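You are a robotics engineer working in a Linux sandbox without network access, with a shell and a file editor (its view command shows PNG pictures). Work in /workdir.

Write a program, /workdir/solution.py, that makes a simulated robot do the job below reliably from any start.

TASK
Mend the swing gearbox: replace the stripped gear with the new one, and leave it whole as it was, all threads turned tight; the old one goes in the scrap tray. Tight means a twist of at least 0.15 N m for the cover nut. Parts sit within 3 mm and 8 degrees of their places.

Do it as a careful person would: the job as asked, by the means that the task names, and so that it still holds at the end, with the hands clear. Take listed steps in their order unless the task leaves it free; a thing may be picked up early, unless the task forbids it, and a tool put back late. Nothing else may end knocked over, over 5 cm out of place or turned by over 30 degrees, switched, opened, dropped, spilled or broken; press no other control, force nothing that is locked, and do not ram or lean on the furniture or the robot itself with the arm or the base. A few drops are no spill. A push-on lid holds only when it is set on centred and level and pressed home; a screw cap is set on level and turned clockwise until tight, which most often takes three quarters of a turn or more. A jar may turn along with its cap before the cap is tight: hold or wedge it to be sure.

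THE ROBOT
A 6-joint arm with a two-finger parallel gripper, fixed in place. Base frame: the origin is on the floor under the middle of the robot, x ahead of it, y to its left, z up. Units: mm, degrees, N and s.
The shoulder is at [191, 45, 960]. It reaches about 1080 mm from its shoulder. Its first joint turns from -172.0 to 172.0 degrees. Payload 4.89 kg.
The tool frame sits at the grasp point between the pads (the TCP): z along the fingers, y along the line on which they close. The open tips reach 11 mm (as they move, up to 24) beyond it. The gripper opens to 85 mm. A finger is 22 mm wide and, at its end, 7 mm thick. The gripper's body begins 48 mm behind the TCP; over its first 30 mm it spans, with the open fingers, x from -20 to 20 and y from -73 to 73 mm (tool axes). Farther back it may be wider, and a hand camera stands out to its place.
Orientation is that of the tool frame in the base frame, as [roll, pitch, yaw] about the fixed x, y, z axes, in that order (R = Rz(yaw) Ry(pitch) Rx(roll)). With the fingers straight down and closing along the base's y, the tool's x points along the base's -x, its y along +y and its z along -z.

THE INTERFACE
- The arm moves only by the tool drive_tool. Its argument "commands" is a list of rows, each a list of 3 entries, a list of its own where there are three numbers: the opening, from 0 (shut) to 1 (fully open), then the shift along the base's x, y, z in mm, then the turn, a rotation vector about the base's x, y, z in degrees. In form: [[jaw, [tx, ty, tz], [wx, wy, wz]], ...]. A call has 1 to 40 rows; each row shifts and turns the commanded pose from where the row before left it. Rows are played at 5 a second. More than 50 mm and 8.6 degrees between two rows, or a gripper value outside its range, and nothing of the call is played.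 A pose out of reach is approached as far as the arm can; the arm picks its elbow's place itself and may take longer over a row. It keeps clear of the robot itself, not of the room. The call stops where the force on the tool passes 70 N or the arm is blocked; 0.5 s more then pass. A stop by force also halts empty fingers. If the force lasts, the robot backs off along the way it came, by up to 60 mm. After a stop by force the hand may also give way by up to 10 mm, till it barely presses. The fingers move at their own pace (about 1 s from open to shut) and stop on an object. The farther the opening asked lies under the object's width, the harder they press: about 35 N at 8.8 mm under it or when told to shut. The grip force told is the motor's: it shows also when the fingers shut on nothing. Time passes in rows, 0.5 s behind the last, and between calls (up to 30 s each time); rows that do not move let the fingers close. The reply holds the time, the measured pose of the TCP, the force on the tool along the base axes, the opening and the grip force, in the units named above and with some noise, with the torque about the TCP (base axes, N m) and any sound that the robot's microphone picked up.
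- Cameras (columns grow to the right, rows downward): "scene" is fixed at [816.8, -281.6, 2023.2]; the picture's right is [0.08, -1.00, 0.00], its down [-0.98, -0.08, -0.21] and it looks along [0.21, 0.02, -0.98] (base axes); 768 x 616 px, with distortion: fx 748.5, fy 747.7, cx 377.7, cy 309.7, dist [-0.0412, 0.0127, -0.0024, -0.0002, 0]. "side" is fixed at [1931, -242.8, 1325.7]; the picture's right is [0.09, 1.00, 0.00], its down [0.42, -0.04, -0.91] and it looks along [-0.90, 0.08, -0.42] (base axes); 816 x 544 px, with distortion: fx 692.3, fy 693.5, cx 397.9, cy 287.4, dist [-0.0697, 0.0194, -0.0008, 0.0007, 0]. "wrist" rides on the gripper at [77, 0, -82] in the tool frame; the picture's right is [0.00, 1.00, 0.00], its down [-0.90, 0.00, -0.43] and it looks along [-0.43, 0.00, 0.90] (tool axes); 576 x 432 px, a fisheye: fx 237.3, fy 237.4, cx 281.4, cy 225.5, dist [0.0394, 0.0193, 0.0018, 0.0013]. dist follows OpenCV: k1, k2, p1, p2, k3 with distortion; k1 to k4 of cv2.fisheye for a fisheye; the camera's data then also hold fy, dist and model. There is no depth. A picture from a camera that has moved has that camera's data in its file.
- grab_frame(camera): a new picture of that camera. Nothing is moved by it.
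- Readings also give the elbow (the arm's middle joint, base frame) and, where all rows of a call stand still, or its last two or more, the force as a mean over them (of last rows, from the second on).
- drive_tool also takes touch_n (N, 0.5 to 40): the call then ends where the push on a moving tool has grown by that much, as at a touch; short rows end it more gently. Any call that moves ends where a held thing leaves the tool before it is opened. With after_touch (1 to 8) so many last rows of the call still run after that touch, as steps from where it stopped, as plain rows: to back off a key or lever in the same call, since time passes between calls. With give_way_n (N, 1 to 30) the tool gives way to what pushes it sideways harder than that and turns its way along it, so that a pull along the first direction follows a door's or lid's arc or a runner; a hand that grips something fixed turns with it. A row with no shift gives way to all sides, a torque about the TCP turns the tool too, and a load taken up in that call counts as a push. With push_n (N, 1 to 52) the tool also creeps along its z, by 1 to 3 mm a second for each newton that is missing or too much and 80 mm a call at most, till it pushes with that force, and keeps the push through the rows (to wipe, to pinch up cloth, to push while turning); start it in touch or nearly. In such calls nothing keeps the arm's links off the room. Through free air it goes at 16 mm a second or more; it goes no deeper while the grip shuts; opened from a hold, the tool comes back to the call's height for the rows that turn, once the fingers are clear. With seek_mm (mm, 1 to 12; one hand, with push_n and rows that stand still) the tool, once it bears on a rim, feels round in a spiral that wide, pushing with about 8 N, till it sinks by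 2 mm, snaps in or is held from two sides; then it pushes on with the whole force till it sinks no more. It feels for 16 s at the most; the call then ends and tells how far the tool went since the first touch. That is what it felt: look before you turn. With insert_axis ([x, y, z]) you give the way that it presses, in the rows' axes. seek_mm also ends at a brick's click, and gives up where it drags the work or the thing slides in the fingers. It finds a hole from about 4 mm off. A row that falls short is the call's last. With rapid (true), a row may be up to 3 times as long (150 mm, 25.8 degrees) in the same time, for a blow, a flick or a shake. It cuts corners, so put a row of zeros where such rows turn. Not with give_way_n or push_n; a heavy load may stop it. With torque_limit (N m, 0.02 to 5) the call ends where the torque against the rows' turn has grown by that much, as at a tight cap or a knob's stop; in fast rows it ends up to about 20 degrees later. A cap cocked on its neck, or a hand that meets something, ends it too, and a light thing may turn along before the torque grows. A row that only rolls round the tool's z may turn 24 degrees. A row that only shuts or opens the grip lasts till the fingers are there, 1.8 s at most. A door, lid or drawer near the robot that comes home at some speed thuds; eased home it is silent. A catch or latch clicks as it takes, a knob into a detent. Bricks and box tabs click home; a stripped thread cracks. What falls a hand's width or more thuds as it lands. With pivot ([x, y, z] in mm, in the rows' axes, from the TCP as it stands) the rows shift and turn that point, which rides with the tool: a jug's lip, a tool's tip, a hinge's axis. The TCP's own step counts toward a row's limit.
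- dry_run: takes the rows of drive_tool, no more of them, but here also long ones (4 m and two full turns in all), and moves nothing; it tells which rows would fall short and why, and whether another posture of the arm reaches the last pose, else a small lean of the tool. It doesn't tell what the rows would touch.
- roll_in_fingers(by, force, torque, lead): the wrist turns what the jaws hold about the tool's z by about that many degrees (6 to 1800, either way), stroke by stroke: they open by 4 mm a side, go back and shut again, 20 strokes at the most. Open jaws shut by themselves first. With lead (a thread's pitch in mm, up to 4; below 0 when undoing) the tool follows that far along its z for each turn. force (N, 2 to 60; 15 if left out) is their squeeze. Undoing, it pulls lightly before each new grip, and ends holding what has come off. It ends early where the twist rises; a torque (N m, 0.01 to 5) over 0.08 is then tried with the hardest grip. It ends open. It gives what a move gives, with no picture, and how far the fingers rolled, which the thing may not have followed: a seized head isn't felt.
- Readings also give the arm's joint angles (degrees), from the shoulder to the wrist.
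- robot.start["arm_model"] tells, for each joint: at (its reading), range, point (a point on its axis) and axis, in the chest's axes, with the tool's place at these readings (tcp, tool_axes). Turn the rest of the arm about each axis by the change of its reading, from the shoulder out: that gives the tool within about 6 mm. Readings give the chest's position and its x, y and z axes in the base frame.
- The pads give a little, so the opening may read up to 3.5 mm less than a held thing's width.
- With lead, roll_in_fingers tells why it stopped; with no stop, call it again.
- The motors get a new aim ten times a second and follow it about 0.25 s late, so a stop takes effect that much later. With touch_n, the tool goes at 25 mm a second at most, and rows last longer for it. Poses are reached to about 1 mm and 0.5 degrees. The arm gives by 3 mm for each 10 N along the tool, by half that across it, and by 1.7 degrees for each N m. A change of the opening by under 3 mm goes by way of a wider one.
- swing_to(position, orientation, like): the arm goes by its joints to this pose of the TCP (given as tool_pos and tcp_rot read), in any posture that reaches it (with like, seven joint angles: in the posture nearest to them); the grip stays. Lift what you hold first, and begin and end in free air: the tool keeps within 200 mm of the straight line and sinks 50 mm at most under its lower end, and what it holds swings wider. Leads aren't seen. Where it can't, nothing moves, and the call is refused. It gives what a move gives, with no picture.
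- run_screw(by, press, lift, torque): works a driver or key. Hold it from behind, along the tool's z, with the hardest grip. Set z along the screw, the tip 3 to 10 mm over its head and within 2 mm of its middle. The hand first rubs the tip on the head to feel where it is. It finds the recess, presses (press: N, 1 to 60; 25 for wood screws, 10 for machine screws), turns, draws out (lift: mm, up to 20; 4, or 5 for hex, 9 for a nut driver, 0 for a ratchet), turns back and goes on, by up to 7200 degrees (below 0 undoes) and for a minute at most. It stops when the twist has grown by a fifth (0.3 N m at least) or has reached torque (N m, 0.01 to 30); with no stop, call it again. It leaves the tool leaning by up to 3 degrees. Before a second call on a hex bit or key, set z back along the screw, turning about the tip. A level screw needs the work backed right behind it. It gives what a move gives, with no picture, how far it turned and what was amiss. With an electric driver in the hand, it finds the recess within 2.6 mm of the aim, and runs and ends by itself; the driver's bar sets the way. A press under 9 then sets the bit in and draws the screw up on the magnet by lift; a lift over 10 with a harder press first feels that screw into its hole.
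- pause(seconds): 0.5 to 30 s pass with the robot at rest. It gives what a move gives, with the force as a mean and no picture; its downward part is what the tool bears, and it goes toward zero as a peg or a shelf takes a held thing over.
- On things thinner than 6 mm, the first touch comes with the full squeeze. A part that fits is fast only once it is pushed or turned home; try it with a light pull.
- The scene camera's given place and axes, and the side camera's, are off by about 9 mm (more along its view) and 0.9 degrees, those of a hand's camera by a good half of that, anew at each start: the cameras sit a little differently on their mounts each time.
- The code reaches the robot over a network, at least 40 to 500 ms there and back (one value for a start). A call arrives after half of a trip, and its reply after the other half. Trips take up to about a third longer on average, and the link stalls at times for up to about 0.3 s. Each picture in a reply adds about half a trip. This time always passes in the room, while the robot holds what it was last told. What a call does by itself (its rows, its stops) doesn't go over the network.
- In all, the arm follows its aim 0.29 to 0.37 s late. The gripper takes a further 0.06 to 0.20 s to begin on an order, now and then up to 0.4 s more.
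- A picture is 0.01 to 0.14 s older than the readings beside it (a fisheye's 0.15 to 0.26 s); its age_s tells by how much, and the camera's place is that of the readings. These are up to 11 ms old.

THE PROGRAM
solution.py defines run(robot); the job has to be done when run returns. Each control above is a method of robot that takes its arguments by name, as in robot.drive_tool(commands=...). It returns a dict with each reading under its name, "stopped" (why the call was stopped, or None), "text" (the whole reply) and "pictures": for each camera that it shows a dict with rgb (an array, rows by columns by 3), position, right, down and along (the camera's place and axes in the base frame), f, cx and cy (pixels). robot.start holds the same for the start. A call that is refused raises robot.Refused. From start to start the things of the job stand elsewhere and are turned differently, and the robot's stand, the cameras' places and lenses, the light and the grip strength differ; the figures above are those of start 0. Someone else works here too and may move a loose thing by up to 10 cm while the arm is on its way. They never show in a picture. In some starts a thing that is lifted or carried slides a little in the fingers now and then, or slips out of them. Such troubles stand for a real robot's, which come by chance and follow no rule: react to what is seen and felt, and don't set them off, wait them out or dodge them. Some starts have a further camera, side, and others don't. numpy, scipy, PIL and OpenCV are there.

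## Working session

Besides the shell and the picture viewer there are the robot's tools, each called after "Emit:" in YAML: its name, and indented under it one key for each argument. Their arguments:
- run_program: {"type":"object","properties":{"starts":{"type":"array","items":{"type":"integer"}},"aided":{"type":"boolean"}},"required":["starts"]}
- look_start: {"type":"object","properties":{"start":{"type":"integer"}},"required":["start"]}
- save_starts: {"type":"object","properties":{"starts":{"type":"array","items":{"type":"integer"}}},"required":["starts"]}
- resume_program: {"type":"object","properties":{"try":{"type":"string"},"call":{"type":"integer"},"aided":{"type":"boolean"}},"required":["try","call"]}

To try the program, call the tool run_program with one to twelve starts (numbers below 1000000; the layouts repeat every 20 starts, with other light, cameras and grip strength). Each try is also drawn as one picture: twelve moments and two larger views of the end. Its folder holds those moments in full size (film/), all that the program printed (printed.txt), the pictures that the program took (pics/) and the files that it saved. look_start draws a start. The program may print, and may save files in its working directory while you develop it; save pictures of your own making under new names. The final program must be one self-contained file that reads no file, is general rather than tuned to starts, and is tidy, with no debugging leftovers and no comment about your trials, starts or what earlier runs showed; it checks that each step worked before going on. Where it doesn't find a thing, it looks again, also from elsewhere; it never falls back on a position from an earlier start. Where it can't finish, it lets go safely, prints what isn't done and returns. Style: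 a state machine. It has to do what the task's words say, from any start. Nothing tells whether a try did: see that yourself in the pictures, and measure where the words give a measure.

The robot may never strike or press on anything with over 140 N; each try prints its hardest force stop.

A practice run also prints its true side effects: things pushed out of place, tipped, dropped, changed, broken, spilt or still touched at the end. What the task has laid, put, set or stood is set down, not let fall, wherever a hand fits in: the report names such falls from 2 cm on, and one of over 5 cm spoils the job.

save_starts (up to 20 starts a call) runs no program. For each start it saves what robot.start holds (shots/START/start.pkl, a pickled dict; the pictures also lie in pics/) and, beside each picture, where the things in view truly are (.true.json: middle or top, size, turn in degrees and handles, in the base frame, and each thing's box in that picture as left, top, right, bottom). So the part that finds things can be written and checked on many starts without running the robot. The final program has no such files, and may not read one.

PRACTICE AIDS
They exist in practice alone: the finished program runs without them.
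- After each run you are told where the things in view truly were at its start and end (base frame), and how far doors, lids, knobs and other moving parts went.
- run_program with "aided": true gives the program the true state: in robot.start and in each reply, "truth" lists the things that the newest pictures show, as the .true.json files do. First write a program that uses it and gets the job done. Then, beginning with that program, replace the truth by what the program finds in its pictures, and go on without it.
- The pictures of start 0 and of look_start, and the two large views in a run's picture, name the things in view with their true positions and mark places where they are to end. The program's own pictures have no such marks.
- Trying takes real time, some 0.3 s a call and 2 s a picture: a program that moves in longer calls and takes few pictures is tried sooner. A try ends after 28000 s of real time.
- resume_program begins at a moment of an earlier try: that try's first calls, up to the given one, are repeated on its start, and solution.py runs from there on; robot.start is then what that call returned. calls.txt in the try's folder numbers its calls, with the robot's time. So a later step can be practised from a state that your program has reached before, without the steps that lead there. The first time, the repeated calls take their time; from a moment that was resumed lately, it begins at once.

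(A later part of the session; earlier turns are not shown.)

```bash
cd /workdir; cat > w/crops.py <<'E'
import json,pickle,numpy as np
from PIL import Image
W=Image.new('RGB',(1920,1200))
k=0
for i in range(20):
    c='side'
    T={t['name']:t for t in json.load(open(f'shots/{i}/pics/000_{c}.true.json'))['things']}
    if 'gearbox cover' not in T: continue
    b=T['gearbox cover']['box']; cx,cy=(b[0]+b[2])/2,(b[1]+b[3])/2
    s=pickle.load(open(f'shots/{i}/start.pkl','rb'))
    im=Image.fromarray(s['pictures'][c]['rgb']).crop((int(cx-96),int(cy-50),int(cx+96),int(cy+70))).resize((480,300),Image.LANCZOS)
    if k<16: W.paste(im,((k%4)*480,(k//4)*300))
    k+=1
    if 'clutch spindle' in T: print(i,T['clutch spindle'])
W.save('w/c.png')
E
python3 w/crops.py; grep -h -o '{"name": "clutch[^}]*}' shots/*/pics/*.true.json;  grep -h -o '{"name": "scrap tray[^}]*}' shots/*/pics/*.true.json; grep -h -o '{"name": "\(insul\|wire brush\|paint\)[^}]*}' shots/2/pics/*.true.json
```

```text
4 {'name': 'clutch spindle', 'centre': [773.0, -195.0, 829.0], 'size': [27.0, 27.0, 51.0], 'yaw': 45.0, 'tilt': 0, 'foot_top_z': [804.0, 855.0], 'box': [485, 394, 493, 400]}
5 {'name': 'clutch spindle', 'centre': [738.0, -231.0, 829.0], 'size': [27.0, 27.0, 51.0], 'yaw': 45.0, 'tilt': 0, 'foot_top_z': [804.0, 855.0], 'box': [493, 404, 501, 410]}
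9 {'name': 'clutch spindle', 'centre': [738.0, -231.0, 829.0], 'size': [27.0, 27.0, 51.0], 'yaw': 45.0, 'tilt': 0, 'foot_top_z': [804.0, 855.0], 'box': [476, 347, 482, 351]}
12 {'name': 'clutch spindle', 'centre': [585.0, 358.0, 829.0], 'size': [27.0, 27.0, 51.0], 'yaw': 90.0, 'tilt': 0, 'foot_top_z': [804.0, 855.0], 'box': [518, 345, 523, 349]}
{"name": "clutch spindle", "centre": [585.0, 358.0, 829.0], "size": [27.0, 27.0, 51.0], "yaw": 90.0, "tilt": 0, "foot_top_z": [804.0, 855.0]}
{"name": "clutch spindle", "centre": [585.0, 358.0, 829.0], "size": [27.0, 27.0, 51.0], "yaw": 90.0, "tilt": 0, "foot_top_z": [804.0, 855.0], "box": [518, 345, 523, 349]}
{"name": "clutch spindle", "centre": [585.0, 358.0, 829.0], "size": [27.0, 27.0, 51.0], "yaw": 90.0, "tilt": 0, "foot_top_z": [804.0, 855.0]}
{"name": "clutch spindle", "centre": [773.0, -195.0, 829.0], "size": [27.0, 27.0, 51.0], "yaw": 45.0, "tilt": 0, "foot_top_z": [804.0, 855.0]}
{"name": "clutch spindle", "centre": [773.0, -195.0, 829.0], "size": [27.0, 27.0, 51.0], "yaw": 45.0, "tilt": 0, "foot_top_z": [804.0, 855.0], "box": [485, 394, 493, 400]}
{"name": "clutch spindle", "centre": [773.0, -195.0, 829.0], "size": [27.0, 27.0, 51.0], "yaw": 45.0, "tilt": 0, "foot_top_z": [804.0, 855.0]}
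{"name": "clutch spindle", "centre": [738.0, -231.0, 829.0], "size": [27.0, 27.0, 51.0], "yaw": 45.0, "tilt": 0, "foot_top_z": [804.0, 855.0]}
{"name": "clutch spindle", "centre": [738.0, -231.0, 829.0], "size": [27.0, 27.0, 51.0], "yaw": 45.0, "tilt": 0, "foot_top_z": [804.0, 855.0], "box": [493, 404, 501, 410]}
{"name": "clutch spindle", "centre": [738.0, -231.0, 829.0], "size": [27.0, 27.0, 51.0], "yaw": 45.0, "tilt": 0, "foot_top_z": [804.0, 855.0]}
{"name": "clutch spindle", "centre": [738.0, -231.0, 829.0], "size": [27.0, 27.0, 51.0], "yaw": 45.0, "tilt": 0, "foot_top_z": [804.0, 855.0]}
{"name": "clutch spindle", "centre": [738.0, -231.0, 829.0], "size": [27.0, 27.0, 51.0], "yaw": 45.0, "tilt": 0, "foot_top_z": [804.0, 855.0], "box": [476, 347, 482, 351]}
{"name": "clutch spindle", "centre": [738.0, -231.0, 829.0], "size": [27.0, 27.0, 51.0], "yaw": 45.0, "tilt": 0, "foot_top_z": [804.0, 855.0]}
{"name": "scrap tray", "centre": [806.0, 45.0, 771.0], "size": [100.0, 80.0, 22.0], "yaw": -48.0, "tilt": 0, "foot_top_z": [760.0, 782.0], "box": [324, 252, 380, 301]}
{"name": "scrap tray", "centre": [806.0, 45.0, 771.0], "size": [100.0, 80.0, 22.0], "yaw": -48.0, "tilt": 0, "foot_top_z": [760.0, 782.0], "box": [363, 318, 438, 358]}
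{"name": "scrap tray", "centre": [806.0, 45.0, 771.0], "size": [100.0, 80.0, 22.0], "yaw": -48.0, "tilt": 0, "foot_top_z": [760.0, 782.0], "box": [220, 224, 279, 279]}
{"name": "insulating tape", "centre": [370.0, 280.0, 769.0], "size": [62.0, 62.0, 19.0], "yaw": -90.0, "tilt": 0, "foot_top_z": [760.0, 779.0], "box": [571, 459, 618, 505]}
{"name": "paint brush", "centre": [400.0, 520.0, 768.0], "size": [220.0, 51.0, 17.0], "yaw": -82.0, "tilt": 0, "foot_top_z": [760.0, 776.0], "handles": [[391.0, 584.0, 767.0]], "box": [349, 422, 506, 462]}
{"name": "wire brush", "centre": [465.0, 480.0, 780.0], "size": [266.0, 30.0, 40.0], "yaw": -93.0, "tilt": 0, "foot_top_z": [760.0, 800.0], "handles": [[469.0, 556.0, 793.0]], "box": [368, 378, 553, 424]}
{"name": "insulating tape", "centre": [370.0, 280.0, 769.0], "size": [62.0, 62.0, 19.0], "yaw": -90.0, "tilt": 0, "foot_top_z": [760.0, 779.0]}
{"name": "paint brush", "centre": [400.0, 520.0, 768.0], "size": [220.0, 51.0, 17.0], "yaw": -82.0, "tilt": 0, "foot_top_z": [760.0, 776.0], "handles": [[391.0, 584.0, 767.0]], "box": [454, 378, 561, 439]}
{"name": "wire brush", "centre": [465.0, 480.0, 780.0], "size": [266.0, 30.0, 40.0], "yaw": -93.0, "tilt": 0, "foot_top_z": [760.0, 800.0], "handles": [[469.0, 556.0, 793.0]], "box": [414, 351, 550, 401]}
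{"name": "insulating tape", "centre": [370.0, 280.0, 769.0], "size": [62.0, 62.0, 19.0], "yaw": -90.0, "tilt": 0, "foot_top_z": [760.0, 779.0], "box": [196, 230, 229, 262]}
{"name": "paint brush", "centre": [400.0, 520.0, 768.0], "size": [220.0, 51.0, 17.0], "yaw": -82.0, "tilt": 0, "foot_top_z": [760.0, 776.0], "handles": [[391.0, 584.0, 767.0]], "box": [275, 247, 383, 278]}
{"name": "wire brush", "centre": [465.0, 480.0, 780.0], "size": [266.0, 30.0, 40.0], "yaw": -93.0, "tilt": 0, "foot_top_z": [760.0, 800.0], "handles": [[469.0, 556.0, 793.0]], "box": [246, 275, 353, 299]}
```

View /workdir/w/c.png

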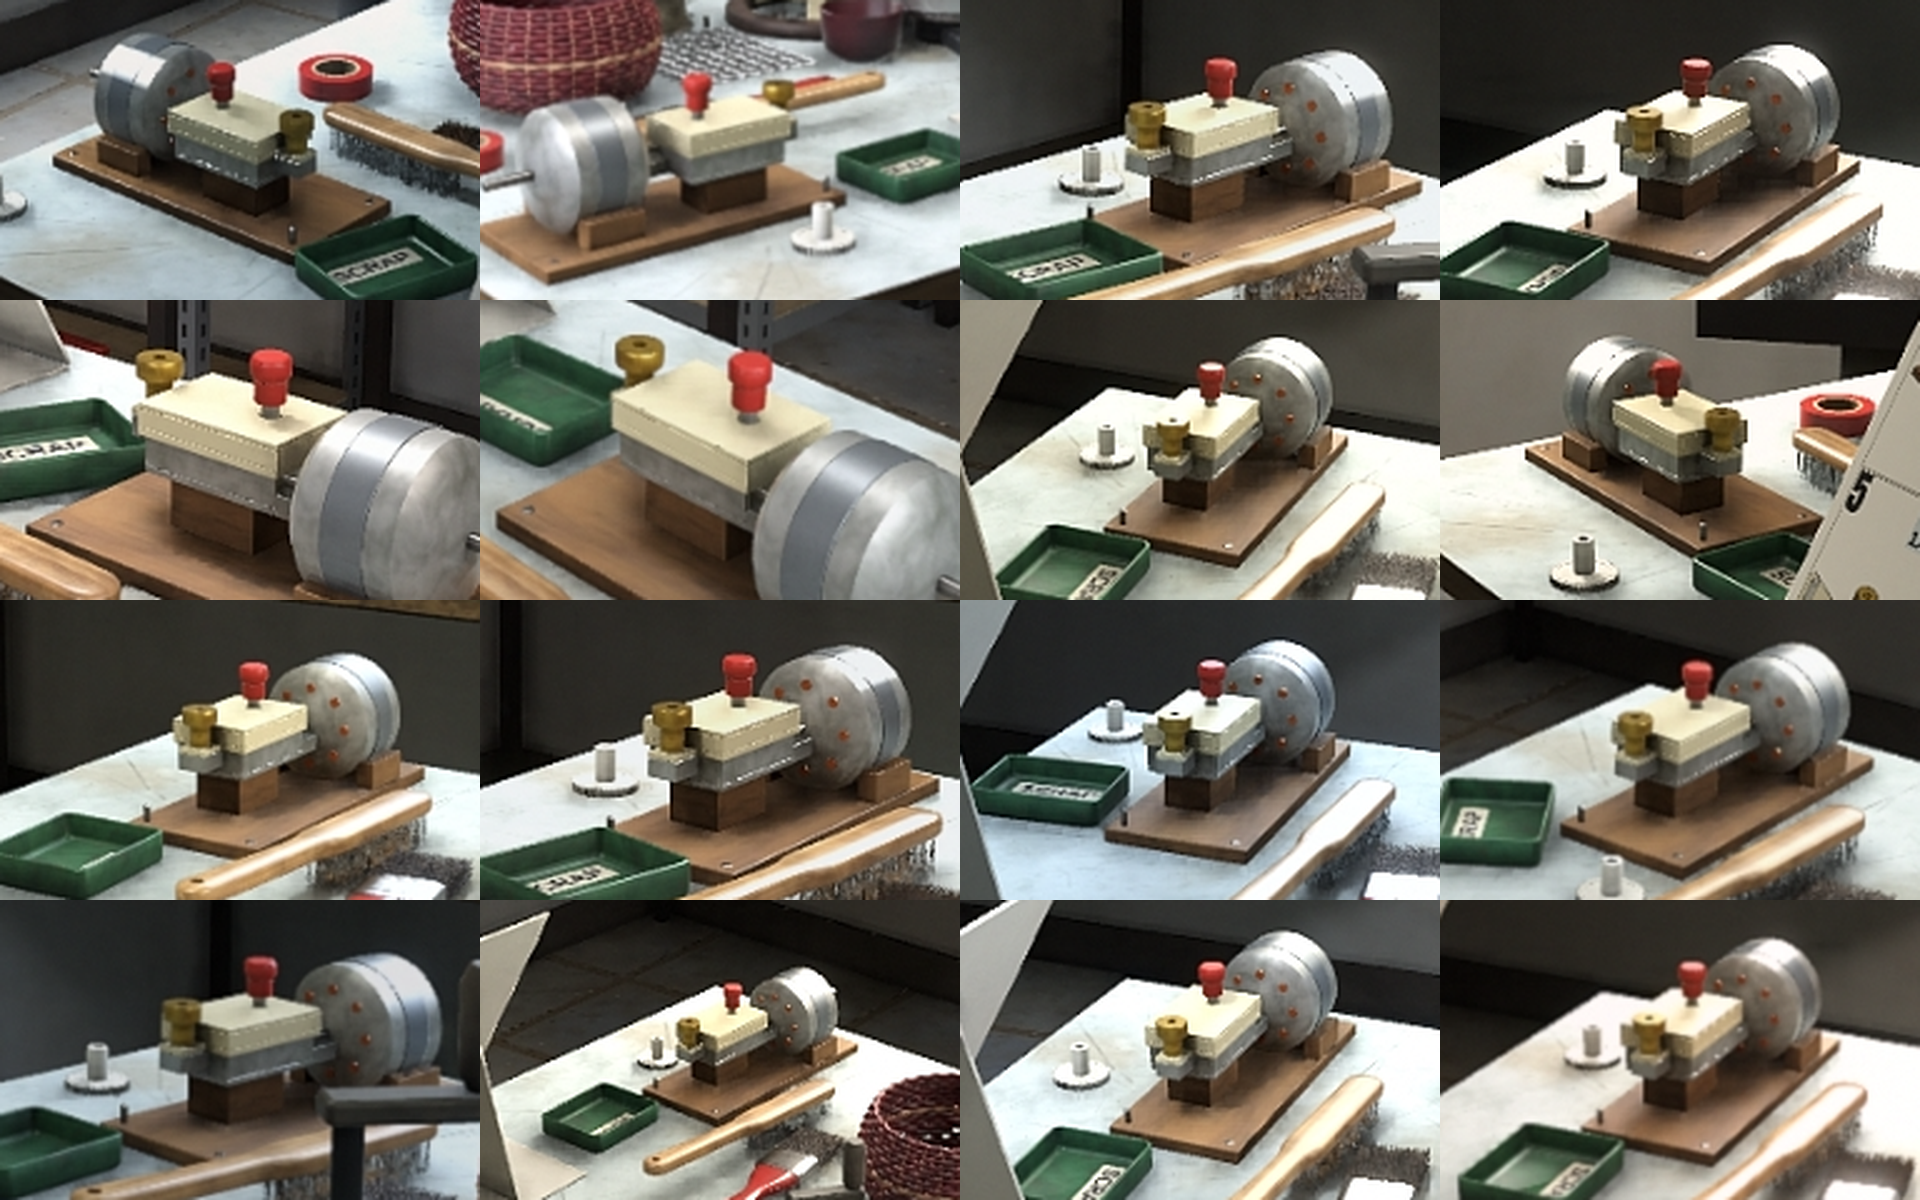

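```bash
cd /workdir; cat > w/lib.py <<'E'
import numpy as np, cv2, pickle, os
from scipy.spatial.transform import Rotation as Rot

def down(yaw):
    """Tool pointing down, its x axis (the camera's side) at this heading."""
    c,s=np.cos(np.radians(yaw)),np.sin(np.radians(yaw))
    return np.array([[c,s,0],[s,-c,0],[0,0,-1.]])

class Arm:
    def __init__(s,robot):
        s.r=robot; s.last=robot.start; s.n=0
        s.truth={}
        s.take(robot.start)
        s.jaw=min(1,s.last['opening']/85)
    def take(s,rep):
        if 'tool_pos' in rep:
            s.last=rep
            s.p=np.array(rep['tool_pos'],float); s.R=Rot.from_euler('xyz',rep['tcp_rot'],degrees=True).as_matrix()
        tr=rep.get('truth',[])
        if isinstance(tr,dict): tr=tr.get('things',[])
        for t in tr: s.truth[t['name']]=t
        return rep
    def say(s,tag,rep=None):
        rep=rep or s.last
        print(tag,'|',rep['text'].replace('\n','; '))
    def drive(s,rows,**k):
        return s.take(s.r.drive_tool(commands=rows,**k))
    def move(s,p=None,R=None,jaw=None,step=40,rstep=8,hold=0,**k):
        p=s.p if p is None else np.array(p,float); R=s.R if R is None else R
        if jaw is not None: s.jaw=jaw
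        d=p-s.p; w=Rot.from_matrix(R@s.R.T).as_rotvec(degrees=True)
        n=int(max(1,np.ceil(np.linalg.norm(d)/step),np.ceil(np.linalg.norm(w)/rstep)))
        rows=[[s.jaw,(d/n).tolist(),(w/n).tolist()]]*n+[[s.jaw,[0,0,0],[0,0,0]]]*hold
        for i in range(0,len(rows),40): rep=s.drive(rows[i:i+40],**k)
        return rep
    def grip(s,mm,n=1):
        s.jaw=float(np.clip(mm/85,0,1))
        return s.drive([[s.jaw,[0,0,0],[0,0,0]]]*n)
    def snap(s,name,cam='wrist'):
        rep=s.take(s.r.grab_frame(camera=cam))
        pic=rep['pictures'][cam]
        pickle.dump(dict(pic=pic,p=s.p,R=s.R,truth=dict(s.truth),opening=s.last['opening']),open(f'snap_{name}.pkl','wb'))
        return pic
E
cat > w/e1.py <<'E'
def run(robot):
    a=Arm(robot)
    print(os.getcwd(), robot.start.keys(), robot.start['truth'])
    K=np.array(a.truth['swing knob']['centre']); yaw=a.truth['gearbox cover']['yaw']
    u=np.array([np.cos(np.radians(yaw)),np.sin(np.radians(yaw)),0]); v=np.cross([0,0,1],u)
    C=K+30*u
    r=a.move([C[0],C[1],1000],down(yaw+90)); a.say('m'); print(r.keys(), list(r['pictures']))
    a.snap('a')
    for i,(dy,z) in enumerate([(90,900),(135,900),(180,900),(225,900),(270,900),(180,900),(90,900),(45,900),(0,900)]):
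        a.move([C[0],C[1],z],down(yaw+dy),hold=1); a.say('m')
        a.snap(f'b{i}')
    r=robot.grab_frame(camera='wrist'); print(r.keys(), r['text'])
E
cat w/lib.py w/e1.py > solution.py
```

```text
(no output)
```

Emit:
run_program:
  starts: [0]
  aided: true

```text
start 0: the program ran to its end; ended at 30 s after 21 calls; force stops 0; side effects: none; picture: runs/002_start0/film.png
truly, at the start (base frame, mm): new gear middle [804.0, -396.0, 774.0], turned -167.0 degrees; gearbox cover middle [828.0, -212.0, 828.0], turned 45.0 degrees; cover nut middle [858.0, -182.0, 837.0], turned 45.0 degrees; swing knob middle [809.0, -231.0, 855.0], turned 45.0 degrees; scrap top [932.0, -127.0, 764.0], turned 118.0 degrees
truly, at the end (base frame, mm): new gear middle [804.0, -396.0, 774.0], turned -167.0 degrees; gearbox cover middle [828.0, -212.0, 828.0], turned 45.0 degrees; cover nut middle [858.0, -182.0, 837.0], turned 45.0 degrees; swing knob middle [809.0, -231.0, 855.0], turned 45.0 degrees; scrap top [932.0, -127.0, 764.0], turned 118.0 degrees; wire brush middle [810.0, -60.0, 780.0], turned -138.0 degrees; scrap tray middle [932.0, -127.0, 771.0], turned 118.0 degrees; paint brush middle [792.0, 14.0, 768.0], turned -127.0 degrees; insulating tape middle [601.0, -134.0, 769.0], turned -135.0 degrees; woven basket middle [620.0, 52.0, 809.0], turned -135.0 degrees; steel mesh middle [728.0, 191.0, 762.0], turned -135.0 degrees; fan canopy middle [871.0, 214.0, 785.0], turned -135.0 degrees; tare key middle [1017.0, 174.0, 781.0], slid to -0.0 (shut 0.0, open 2.0)
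truly, parts that move: tare key slides from 0 (shut) to 2 (open) mm: -0 at the start, -0 to -0 on the way, -0 at the end
: [0.02, -0.01, -0.05]; opening: 85.2; grasp_force: 0.1; joint angles: [-24.9, 46.8, 0.0, 59.3, 106.4, 89.7, -114.9]; elbow: [338.9, -122.5, 1251.4]; joints allow a turn about the tool's z of: [290.0, -60.0]; chest position: [-0.1, 0.2, 959.9]; chest axes: [[1.0, 0.0, 0.0], [0.0, 1.0, 0.0], [0.0, 0.0, 1.0]]
m | time: 16.2; tool_pos: [830.7, -209.4, 899.6]; tcp_rot: [179.9, 0.0, -44.9]; force: [-0.3, 0.0, -0.4]; wrist_torque: [0.01, -0.02, -0.03]; opening: 85.2; grasp_force: 0.1; joint angles: [-24.8, 47.0, 0.0, 59.1, 106.0, 90.1, -159.9]; elbow: [347.8, -123.4, 1250.5]; joints allow a turn about the tool's z of: [330.0, -10.0]; chest position: [-0.1, 0.2, 959.9]; chest axes: [[1.0, 0.0, 0.0], [0.0, 1.0, 0.0], [0.0, 0.0, 1.0]]
m | time: 20.0; tool_pos: [830.0, -209.6, 899.1]; tcp_rot: [179.9, 0.0, -135.3]; force: [0.1, -0.1, -0.6]; wrist_torque: [0.01, 0.04, 0.01]; opening: 85.2; grasp_force: 0.0; joint angles: [-24.9, 46.9, 0.0, 59.3, 106.1, 90.0, -69.7]; elbow: [342.5, -123.9, 1250.6]; joints allow a turn about the tool's z of: [240.0, -100.0]; chest position: [-0.1, 0.2, 959.9]; chest axes: [[1.0, 0.0, 0.0], [0.0, 1.0, 0.0], [0.0, 0.0, 1.0]]
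m | time: 23.8; tool_pos: [830.4, -209.6, 900.0]; tcp_rot: [-180.0, 0.0, 135.3]; force: [0.2, 0.1, -0.5]; wrist_torque: [0.05, 0.01, -0.03]; opening: 85.2; grasp_force: 0.0; joint angles: [-24.9, 46.9, 0.0, 59.1, 106.0, 90.0, 19.8]; elbow: [344.6, -125.8, 1249.5]; joints allow a turn about the tool's z of: [150.0, -190.0]; chest position: [-0.1, 0.2, 959.9]; chest axes: [[1.0, 0.0, 0.0], [0.0, 1.0, 0.0], [0.0, 0.0, 1.0]]
m | time: 26.4; tool_pos: [830.5, -208.3, 900.8]; tcp_rot: [-179.9, 0.0, 90.0]; force: [-0.5, -0.6, -0.2]; wrist_torque: [0.01, 0.0, 0.01]; opening: 85.2; grasp_force: 0.1; joint angles: [-24.8, 46.9, 0.0, 59.1, 105.9, 90.0, 65.2]; elbow: [343.6, -125.1, 1253.1]; joints allow a turn about the tool's z of: [110.0, -240.0]; chest position: [-0.1, 0.2, 959.9]; chest axes: [[1.0, 0.0, 0.0], [0.0, 1.0, 0.0], [0.0, 0.0, 1.0]]
m | time: 29.1; tool_pos: [829.8, -210.0, 900.2]; tcp_rot: [-179.9, 0.0, 44.7]; force: [0.0, 1.0, 0.1]; wrist_torque: [0.0, 0.02, -0.01]; opening: 85.2; grasp_force: 0.2; joint angles: [-24.9, 46.9, 0.0, 59.1, 105.9, 90.0, 110.3]; elbow: [344.8, -123.2, 1250.6]; joints allow a turn about the tool's z of: [60.0, -280.0]; chest position: [-0.1, 0.2, 959.9]; chest axes: [[1.0, 0.0, 0.0], [0.0, 1.0, 0.0], [0.0, 0.0, 1.0]]
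dict_keys(['stopped', 'text', 'taken', 'truth', 'pictures']) taken
```

```bash
cd /workdir; ls -R runs/002_start0 | head -80; head -c 3500 runs/002_start0/printed.txt; cat runs/002_start0/calls.txt | cut -c1-200
```

```text
runs/002_start0:
calls.txt
film
film.png
pics
printed.txt
snap_a.pkl
snap_b0.pkl
snap_b1.pkl
snap_b2.pkl
snap_b3.pkl
snap_b4.pkl
snap_b5.pkl
snap_b6.pkl
snap_b7.pkl
snap_b8.pkl
solution.py

runs/002_start0/film:
00_0s.png
01_6s.png
02_6s.png
03_11s.png
04_11s.png
05_16s.png
06_16s.png
07_24s.png
08_24s.png
09_29s.png
10_29s.png
11_30s.png

runs/002_start0/pics:
000_scene.json
000_scene.png
000_side.json
000_side.png
000_wrist.json
000_wrist.png
002_wrist.json
002_wrist.png
005_wrist.json
005_wrist.png
007_wrist.json
007_wrist.png
010_wrist.json
010_wrist.png
012_wrist.json
012_wrist.png
015_wrist.json
015_wrist.png
017_wrist.json
017_wrist.png
020_wrist.json
020_wrist.png
022_wrist.json
022_wrist.png
025_wrist.json
025_wrist.png
026_wrist.json
026_wrist.png
/workdir/runs/002_start0 dict_keys(['stopped', 'text', 'time', 'tool_pos', 'tcp_rot', 'force', 'wrist_torque', 'opening', 'grasp_force', 'joint angles', 'elbow', 'chest position', 'chest axes', 'truth', 'pictures', 'arm_model']) [{'name': 'new gear', 'centre': [804.0, -396.0, 774.0], 'size': [43.0, 43.0, 29.0], 'yaw': -167.0, 'tilt': 0, 'foot_top_z': [760.0, 789.0]}, {'name': 'gearbox cover', 'centre': [828.0, -212.0, 828.0], 'size': [105.0, 58.0, 17.0], 'yaw': 45.0, 'tilt': 0, 'foot_top_z': [820.0, 837.0]}, {'name': 'cover nut', 'centre': [858.0, -182.0, 837.0], 'size': [24.0, 24.0, 26.0], 'yaw': 45.0, 'tilt': 0, 'foot_top_z': [824.0, 850.0]}, {'name': 'swing knob', 'centre': [809.0, -231.0, 855.0], 'size': [20.0, 20.0, 23.0], 'yaw': 45.0, 'tilt': 0, 'foot_top_z': [844.0, 867.0]}, {'name': 'scrap',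 'top': [932.0, -127.0, 764.0], 'size': [94.0, 74.0], 'yaw': 118.0}]
m | time: 3.7; tool_pos: [829.9, -209.2, 999.8]; tcp_rot: [-179.8, 0.0, 135.2]; force: [-0.2, 0.1, 0.3]; wrist_torque: [0.0, 0.01, 0.0]; opening: 85.2; grasp_force: 0.0; joint angles: [-24.8, 44.1, 0.0, 49.4, 93.4, 90.2, 20.0]; elbow: [331.1, -112.6, 1261.4]; joints allow a turn about the tool's z of: [150.0, -190.0]; chest position: [-0.1, 0.2, 959.9]; chest axes: [[1.0, 0.0001, 0.0], [-0.0001, 1.0, 0.0], [0.0, 0.0, 1.0]]
dict_keys(['stopped', 'text', 'time', 'tool_pos', 'tcp_rot', 'force', 'wrist_torque', 'opening', 'grasp_force', 'joint angles', 'elbow', "joints allow a turn about the tool's z of", 'chest position', 'chest axes', 'truth', 'pictures']) []
m | time: 5.7; tool_pos: [829.4, -211.0, 900.6]; tcp_rot: [179.9, -0.1, 134.9]; force: [-0.3, 0.7, -0.5]; wrist_torque: [0.0, -0.05, -0.02]; opening: 85.2; grasp_force: 0.1; joint angles: [-25.0, 46.8, 0.0, 59.2, 106.0, 89.9, 20.1]; elbow: [344.5, -124.9, 1250.5]; joints allow a turn about the tool's z of: [150.0, -190.0]; chest position: [-0.1, 0.2, 959.9]; chest axes: [[1.0, 0.0, 0.0], [0.0, 1.0, 0.0], [0.0, 0.0, 1.0]]
m | time: 8.3; tool_pos: [830.3, -209.0, 899.8]; tcp_rot: [179.8, -0.1, 179.8]; force: [0.5, 0.9, 0.0]; wrist_torque: [0.01, 0.02, -0.03]; opening: 85.2; grasp_force: 0.1; joint angles: [-24.9, 46.9, 0.0, 59.1, 105.9, 89.9, -24.7]; elbow: [346.2, -120.8, 1252.7]; joints allow a turn about the tool's z of: [200.0, -150.0]; chest position: [-0.1, 0.2, 959.9]; chest axes: [[1.0, 0.0, 0.0], [0.0, 1.0, 0.0], [0.0, 0.0, 1.0]]
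m | time: 10.9; tool_pos: [830.5, -209.5, 899.5]; tcp_rot: [179.8, 0.2, -134.9]; force: [0.6, 0.0, -0.3]; wrist_torque: [0.01, -0.01, 0.02]; opening: 85.2; grasp_force: 0.0; joint angles: [-25.0, 46.9, 0.0, 59.1, 106.0, 89.7, -70.1]; elbow: [345.2, -126.0, 1246.7]; joints allow a turn about the tool's z of: [240.0, -100.0]; chest position: [-0.1, 0.2, 959.9]; chest axes: [[1.0, 0.0, 0.0], [0.0, 1.0, 0.0], [0.0, 0.0, 1.0]]
m | time: 13.6; tool_pos: [830.9, -209.8, 900.6]; tcp_rot: [-179.6, 0.1, -90.0]; force: [0.1, -0.2, -0.3]; wrist_torque: [0.02, -0.01, -0.05]; opening: 85.2; grasp_force: 0.1; joint angles: [-24.9, 46.8, 0.0, 59.3, 106.4, 89.7, -114.9]; elbow: [338.9, -122.5, 1251.4]; joints allow a turn about the tool's z of: [290.0, -60.0]; chest position: [-0.1, 0.2, 959.9]; chest axes: [[1.0, 0.0, 0.0], [0.0, 1.0, 0.0], [0.0, 0.0, 1.0]]
m | time: 16.2; tool_pos: [830.7, -209.4, 899.6]; tcp_rot: [179.9, 0.0, -44.9]; force: [-0.3, 0.0, -0.4]; wrist_torque: [0.01, -0.02, -0.03]; opening: 85.2; grasp_force: 0.1; joint angles: [-24.8, 47.0, 0.0, 59.1, 106.0, 90.1, -159.9]; elbow: [347.8, -1 3.7 s drive_tool
2 3.9 s grab_frame
3 5.7 s drive_tool
4 5.9 s grab_frame
5 8.3 s drive_tool
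6 8.5 s grab_frame
7 10.9 s drive_tool
8 11.1 s grab_frame
9 13.6 s drive_tool
10 13.8 s grab_frame
11 16.2 s drive_tool
12 16.4 s grab_frame
13 20.0 s drive_tool
14 20.2 s grab_frame
15 23.8 s drive_tool
16 24.1 s grab_frame
17 26.4 s drive_tool
18 26.7 s grab_frame
19 29.1 s drive_tool
20 29.3 s grab_frame
21 29.6 s grab_frame
```

```bash
cd /workdir; cat > w/mont.py <<'E'
import sys,pickle,glob,numpy as np,cv2
# usage: mont.py out cols scale crop(x0,y0,x1,y1) files...
out,cols,sc=sys.argv[1],int(sys.argv[2]),float(sys.argv[3]); x0,y0,x1,y1=map(int,sys.argv[4].split(','))
ims=[]
for f in sys.argv[5:]:
    im=pickle.load(open(f,'rb'))['pic']['rgb'][...,::-1] if f.endswith('pkl') else cv2.imread(f)
    im=cv2.resize(np.ascontiguousarray(im[y0:y1,x0:x1]),None,fx=sc,fy=sc,interpolation=cv2.INTER_CUBIC)
    cv2.putText(im,f.split('/')[-1][:-4].replace('snap_',''),(4,16),0,0.55,(0,255,255),1)
    ims.append(im)
while len(ims)%cols: ims.append(ims[0]*0)
cv2.imwrite(out,np.vstack([np.hstack(ims[i:i+cols]) for i in range(0,len(ims),cols)]))
E
R=runs/002_start0; python3 w/mont.py w/m.png 3 1.1 0,0,576,432 $R/snap_a.pkl $R/snap_b[0-4].pkl $R/snap_b[6-8].pkl
```

```text
(no output)
```

View /workdir/w/m.png

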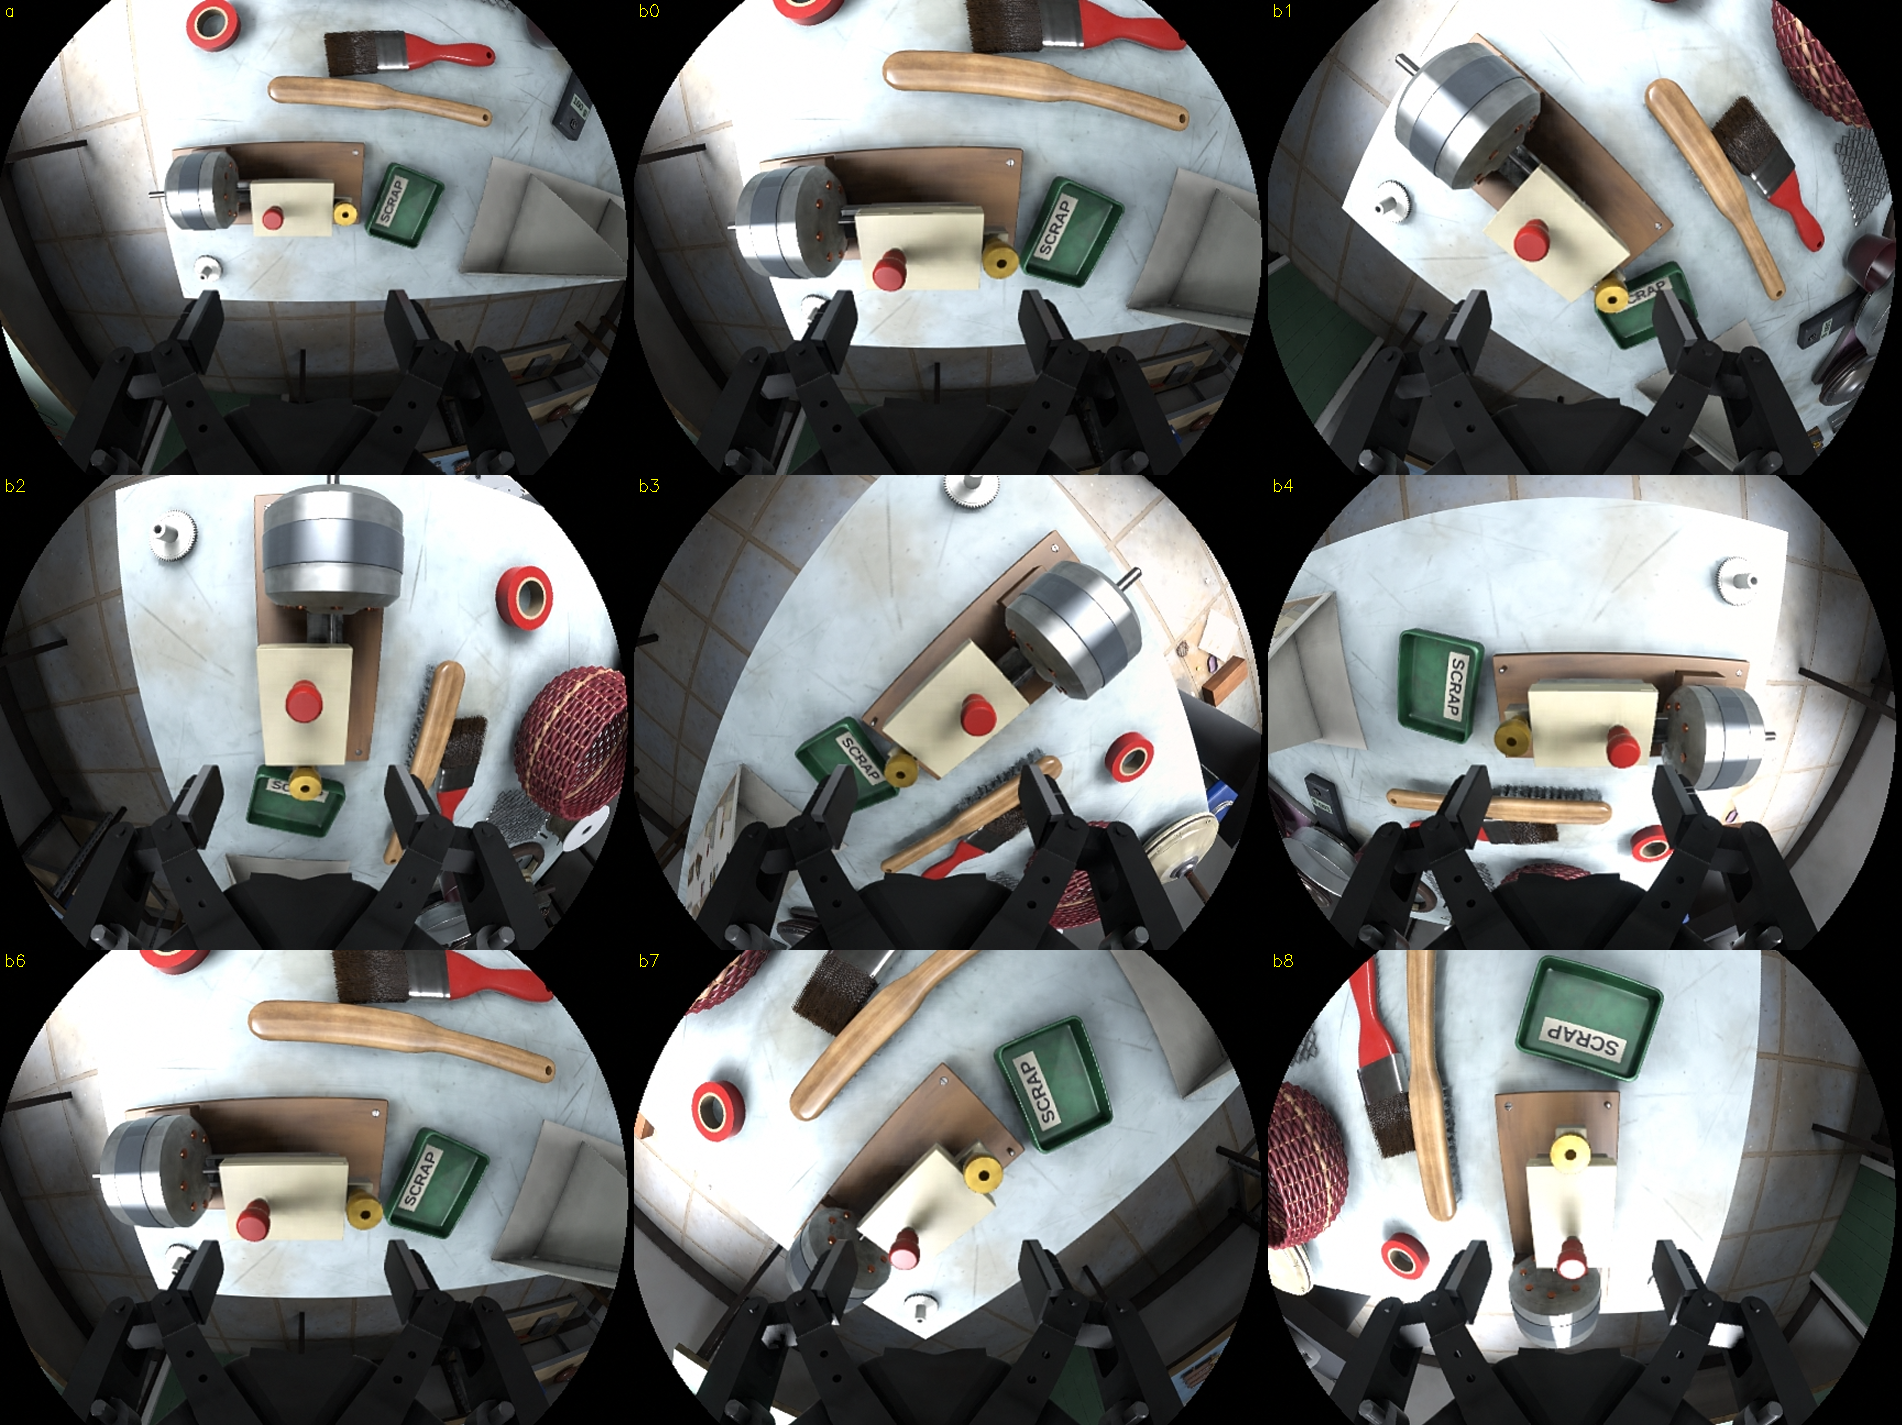

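```bash
cd /workdir; cat >> w/lib.py <<'E'
    def log(s,tag,rep=None):
        rep=rep or s.last
        extra=[l for l in rep['text'].split('\n') if l.split(':')[0] not in ('time','tool_pos','tcp_rot','force','wrist_torque','opening','grasp_force','joint angles','elbow','chest position','chest axes',"joints allow a turn about the tool's z of")]
        print(tag,'t',rep.get('time'),'p',np.round(s.G(s.p),1),'rot',rep.get('tcp_rot'),'F',rep.get('force'),'T',rep.get('wrist_torque'),'op',rep.get('opening'),rep.get('grasp_force'),rep['stopped'],extra)
    def frame(s,K,yaw):
        s.K=np.array([K[0],K[1],0.]); s.yaw=yaw
        s.A=Rot.from_euler('z',yaw,degrees=True).as_matrix()
    def W(s,u,v,z): return s.K+s.A@np.array([u,v,z],float)
    def G(s,p): return s.A.T@(np.array(p)-s.K)
    def tr(s,*names):
        for n in names:
            t=s.truth.get(n)
            if t: print('   truth',n,np.round(s.G(t['centre']),1),t['size'],'yaw',t['yaw']-s.yaw,'tilt',t['tilt'],t['foot_top_z'])
    def fine(s,p,R=None,**k):
        s.move(p,R,**k)
        for i in range(3):
            if np.linalg.norm(s.p-p)<0.35: break
            s.move(p,R)
E
cat > w/e2.py <<'E'
def run(robot):
    a=Arm(robot); a.frame([808.6,-230.6],45)
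    H=down(a.yaw+180)
    a.move(a.W(0,0,950),H,jaw=0.5); a.log('above')
    for i in range(4):
        a.move(a.W(0,0,900),H); a.log('m')
    a.snap('k0')
    a.fine(a.W(0,0,872),H); a.log('at')
    a.snap('k1')
    a.grip(0); a.log('grip'); a.snap('k2')
    for i in range(8):
        a.drive([[0,[0,0,2],[0,0,0]]]); a.log('pull')
    a.snap('k3'); a.tr('swing knob','clutch spindle','gearbox cover')
    a.move(a.W(0,0,920),H); a.log('up'); a.snap('k4'); a.tr('swing knob','clutch spindle','gearbox cover')
E
cat w/lib.py w/e2.py > solution.py
```

```text
(no output)
```

Emit:
run_program:
  starts: [0]
  aided: true

```text
start 0: the program ran to its end; ended at 26 s after 24 calls; force stops 0; side effects: gb knob is still touched; picture: runs/003_start0/film.png
truly, at the start (base frame, mm): new gear middle [804.0, -396.0, 774.0], turned -167.0 degrees; gearbox cover middle [828.0, -212.0, 828.0], turned 45.0 degrees; cover nut middle [858.0, -182.0, 837.0], turned 45.0 degrees; swing knob middle [809.0, -231.0, 855.0], turned 45.0 degrees; scrap top [932.0, -127.0, 764.0], turned 118.0 degrees
truly, at the end (base frame, mm): new gear middle [804.0, -396.0, 774.0], turned -167.0 degrees; clutch spindle middle [809.0, -231.0, 830.0], turned 45.0 degrees; gearbox cover middle [828.0, -212.0, 828.0], turned 45.0 degrees; cover nut middle [858.0, -182.0, 837.0], turned 45.0 degrees; swing knob middle [808.0, -232.0, 905.0], turned 45.0 degrees; scrap top [932.0, -127.0, 764.0], turned 118.0 degrees; wire brush middle [810.0, -60.0, 780.0], turned -138.0 degrees; scrap tray middle [932.0, -127.0, 771.0], turned 118.0 degrees; insulating tape middle [601.0, -134.0, 769.0], turned -135.0 degrees; paint brush middle [792.0, 14.0, 768.0], turned -127.0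 degrees; woven basket middle [620.0, 52.0, 809.0], turned -135.0 degrees
179.9, 0.0, -135.1] F [-0.5, 0.5, 0.2] T [0.0, -0.01, -0.01] op 42.8 0.0 None []
m t 7.1 p [-8.000e-01  8.000e-01  8.998e+02] rot [-179.4, 0.0, -134.7] F [-0.6, -0.7, -0.8] T [0.0, 0.02, 0.04] op 42.8 0.0 None []
m t 8.2 p [ 9.000e-01 -2.000e-01  8.997e+02] rot [179.8, -0.1, -135.2] F [0.0, -0.3, 0.1] T [-0.04, 0.02, 0.02] op 42.8 0.0 None []
at t 12.8 p [-1.000e-01  1.000e-01  8.714e+02] rot [-179.7, -0.2, -134.8] F [0.1, 0.4, -1.0] T [0.04, 0.02, 0.0] op 42.8 0.0 None []
grip t 14.8 p [  0.    0.  871.6] rot [-179.7, -0.2, -134.9] F [0.5, 0.2, 0.9] T [0.01, 0.02, -0.02] op 19.5 34.0 None ['mean force: [-0.1, 0.02, -0.04]']
pull t 16.3 p [-5.000e-01 -2.000e-01  8.721e+02] rot [-179.8, -0.1, -134.8] F [-0.9, 1.3, -3.3] T [0.04, 0.0, 0.0] op 19.5 34.9 None []
pull t 17.4 p [-4.000e-01 -4.000e-01  8.759e+02] rot [-179.7, -0.1, -134.8] F [1.2, -0.8, 0.5] T [-0.01, -0.02, -0.02] op 19.5 34.7 None ['heard: pop']
pull t 18.4 p [-4.000e-01 -4.000e-01  8.774e+02] rot [-179.8, -0.1, -134.8] F [0.7, -0.2, 0.3] T [-0.03, -0.03, -0.01] op 19.5 34.6 None []
pull t 19.5 p [-6.000e-01 -4.000e-01  8.786e+02] rot [-179.8, -0.1, -134.8] F [0.0, 1.0, 0.0] T [0.0, 0.02, -0.01] op 19.5 35.4 None []
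pull t 20.6 p [-8.000e-01 -8.000e-01  8.811e+02] rot [-179.8, -0.1, -134.8] F [-0.1, -0.9, 0.3] T [0.02, -0.02, 0.01] op 19.5 34.4 None []
pull t 21.7 p [-8.000e-01 -7.000e-01  8.836e+02] rot [-179.8, -0.1, -134.8] F [0.8, 0.3, 0.2] T [0.02, -0.01, 0.02] op 19.5 34.6 None []
pull t 22.8 p [-8.000e-01 -8.000e-01  8.854e+02] rot [-179.8, -0.1, -134.8] F [-0.2, -0.3, 0.1] T [-0.01, 0.03, 0.01] op 19.5 34.5 None []
pull t 23.9 p [-1.000e-01  3.000e-01  8.875e+02] rot [-179.8, -0.2, -134.8] F [0.4, -0.4, -1.2] T [-0.01, 0.0, 0.02] op 19.5 34.8 None []
   truth swing knob [-0.00e+00 -6.00e-01  8.71e+02] [20.0, 20.0, 23.0] yaw 0.0 tilt 0 [860.0, 883.0]
   truth clutch spindle [-0.0e+00 -6.0e-01  8.3e+02] [27.0, 27.0, 51.0] yaw 0.0 tilt 1 [804.0, 855.0]
   truth gearbox cover [ 2.69e+01 -6.00e-01  8.28e+02] [105.0, 58.0, 17.0] yaw 0.0 tilt 0 [820.0, 837.0]
up t 25.3 p [-1.800e+00 -6.000e-01  9.212e+02] rot [179.8, 0.2, -134.8] F [-0.8, 0.5, 0.6] T [-0.02, 0.02, 0.01] op 19.5 34.6 None []
   truth swing knob [-1.40e+00 -6.00e-01  9.05e+02] [20.0, 20.0, 23.0] yaw 0.0 tilt 0 [894.0, 917.0]
   truth clutch spindle [-0.0e+00 -6.0e-01  8.3e+02] [27.0, 27.0, 51.0] yaw 0.0 tilt 1 [804.0, 855.0]
   truth gearbox cover [ 2.69e+01 -6.00e-01  8.28e+02] [105.0, 58.0, 17.0] yaw 0.0 tilt 0 [820.0, 837.0]
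```

```bash
cd /workdir; R=runs/003_start0; head -5 $R/printed.txt; python3 w/mont.py w/m.png 3 2.2 140,120,430,400 $R/snap_k*.pkl; sed -i 's/^from scipy.spatial.transform import Rotation as Rot/&\nnp.set_printoptions(suppress=True,precision=2,linewidth=200)/' w/lib.py
```

```text
above t 3.7 p [-1.00e-01 -2.00e-01  9.49e+02] rot [179.8, -0.1, -135.1] F [-0.2, 0.0, 0.3] T [0.0, 0.01, 0.0] op 42.8 0.0 None []
m t 4.9 p [ 2.000e-01 -9.000e-01  9.017e+02] rot [179.9, 0.0, -135.1] F [-0.4, 0.4, -0.6] T [-0.01, 0.06, 0.01] op 42.8 0.2 None []
m t 6.0 p [ 5.000e-01 -2.000e-01  8.995e+02] rot [179.9, 0.0, -135.1] F [-0.5, 0.5, 0.2] T [0.0, -0.01, -0.01] op 42.8 0.0 None []
m t 7.1 p [-8.000e-01  8.000e-01  8.998e+02] rot [-179.4, 0.0, -134.7] F [-0.6, -0.7, -0.8] T [0.0, 0.02, 0.04] op 42.8 0.0 None []
m t 8.2 p [ 9.000e-01 -2.000e-01  8.997e+02] rot [179.8, -0.1, -135.2] F [0.0, -0.3, 0.1] T [-0.04, 0.02, 0.02] op 42.8 0.0 None []
```

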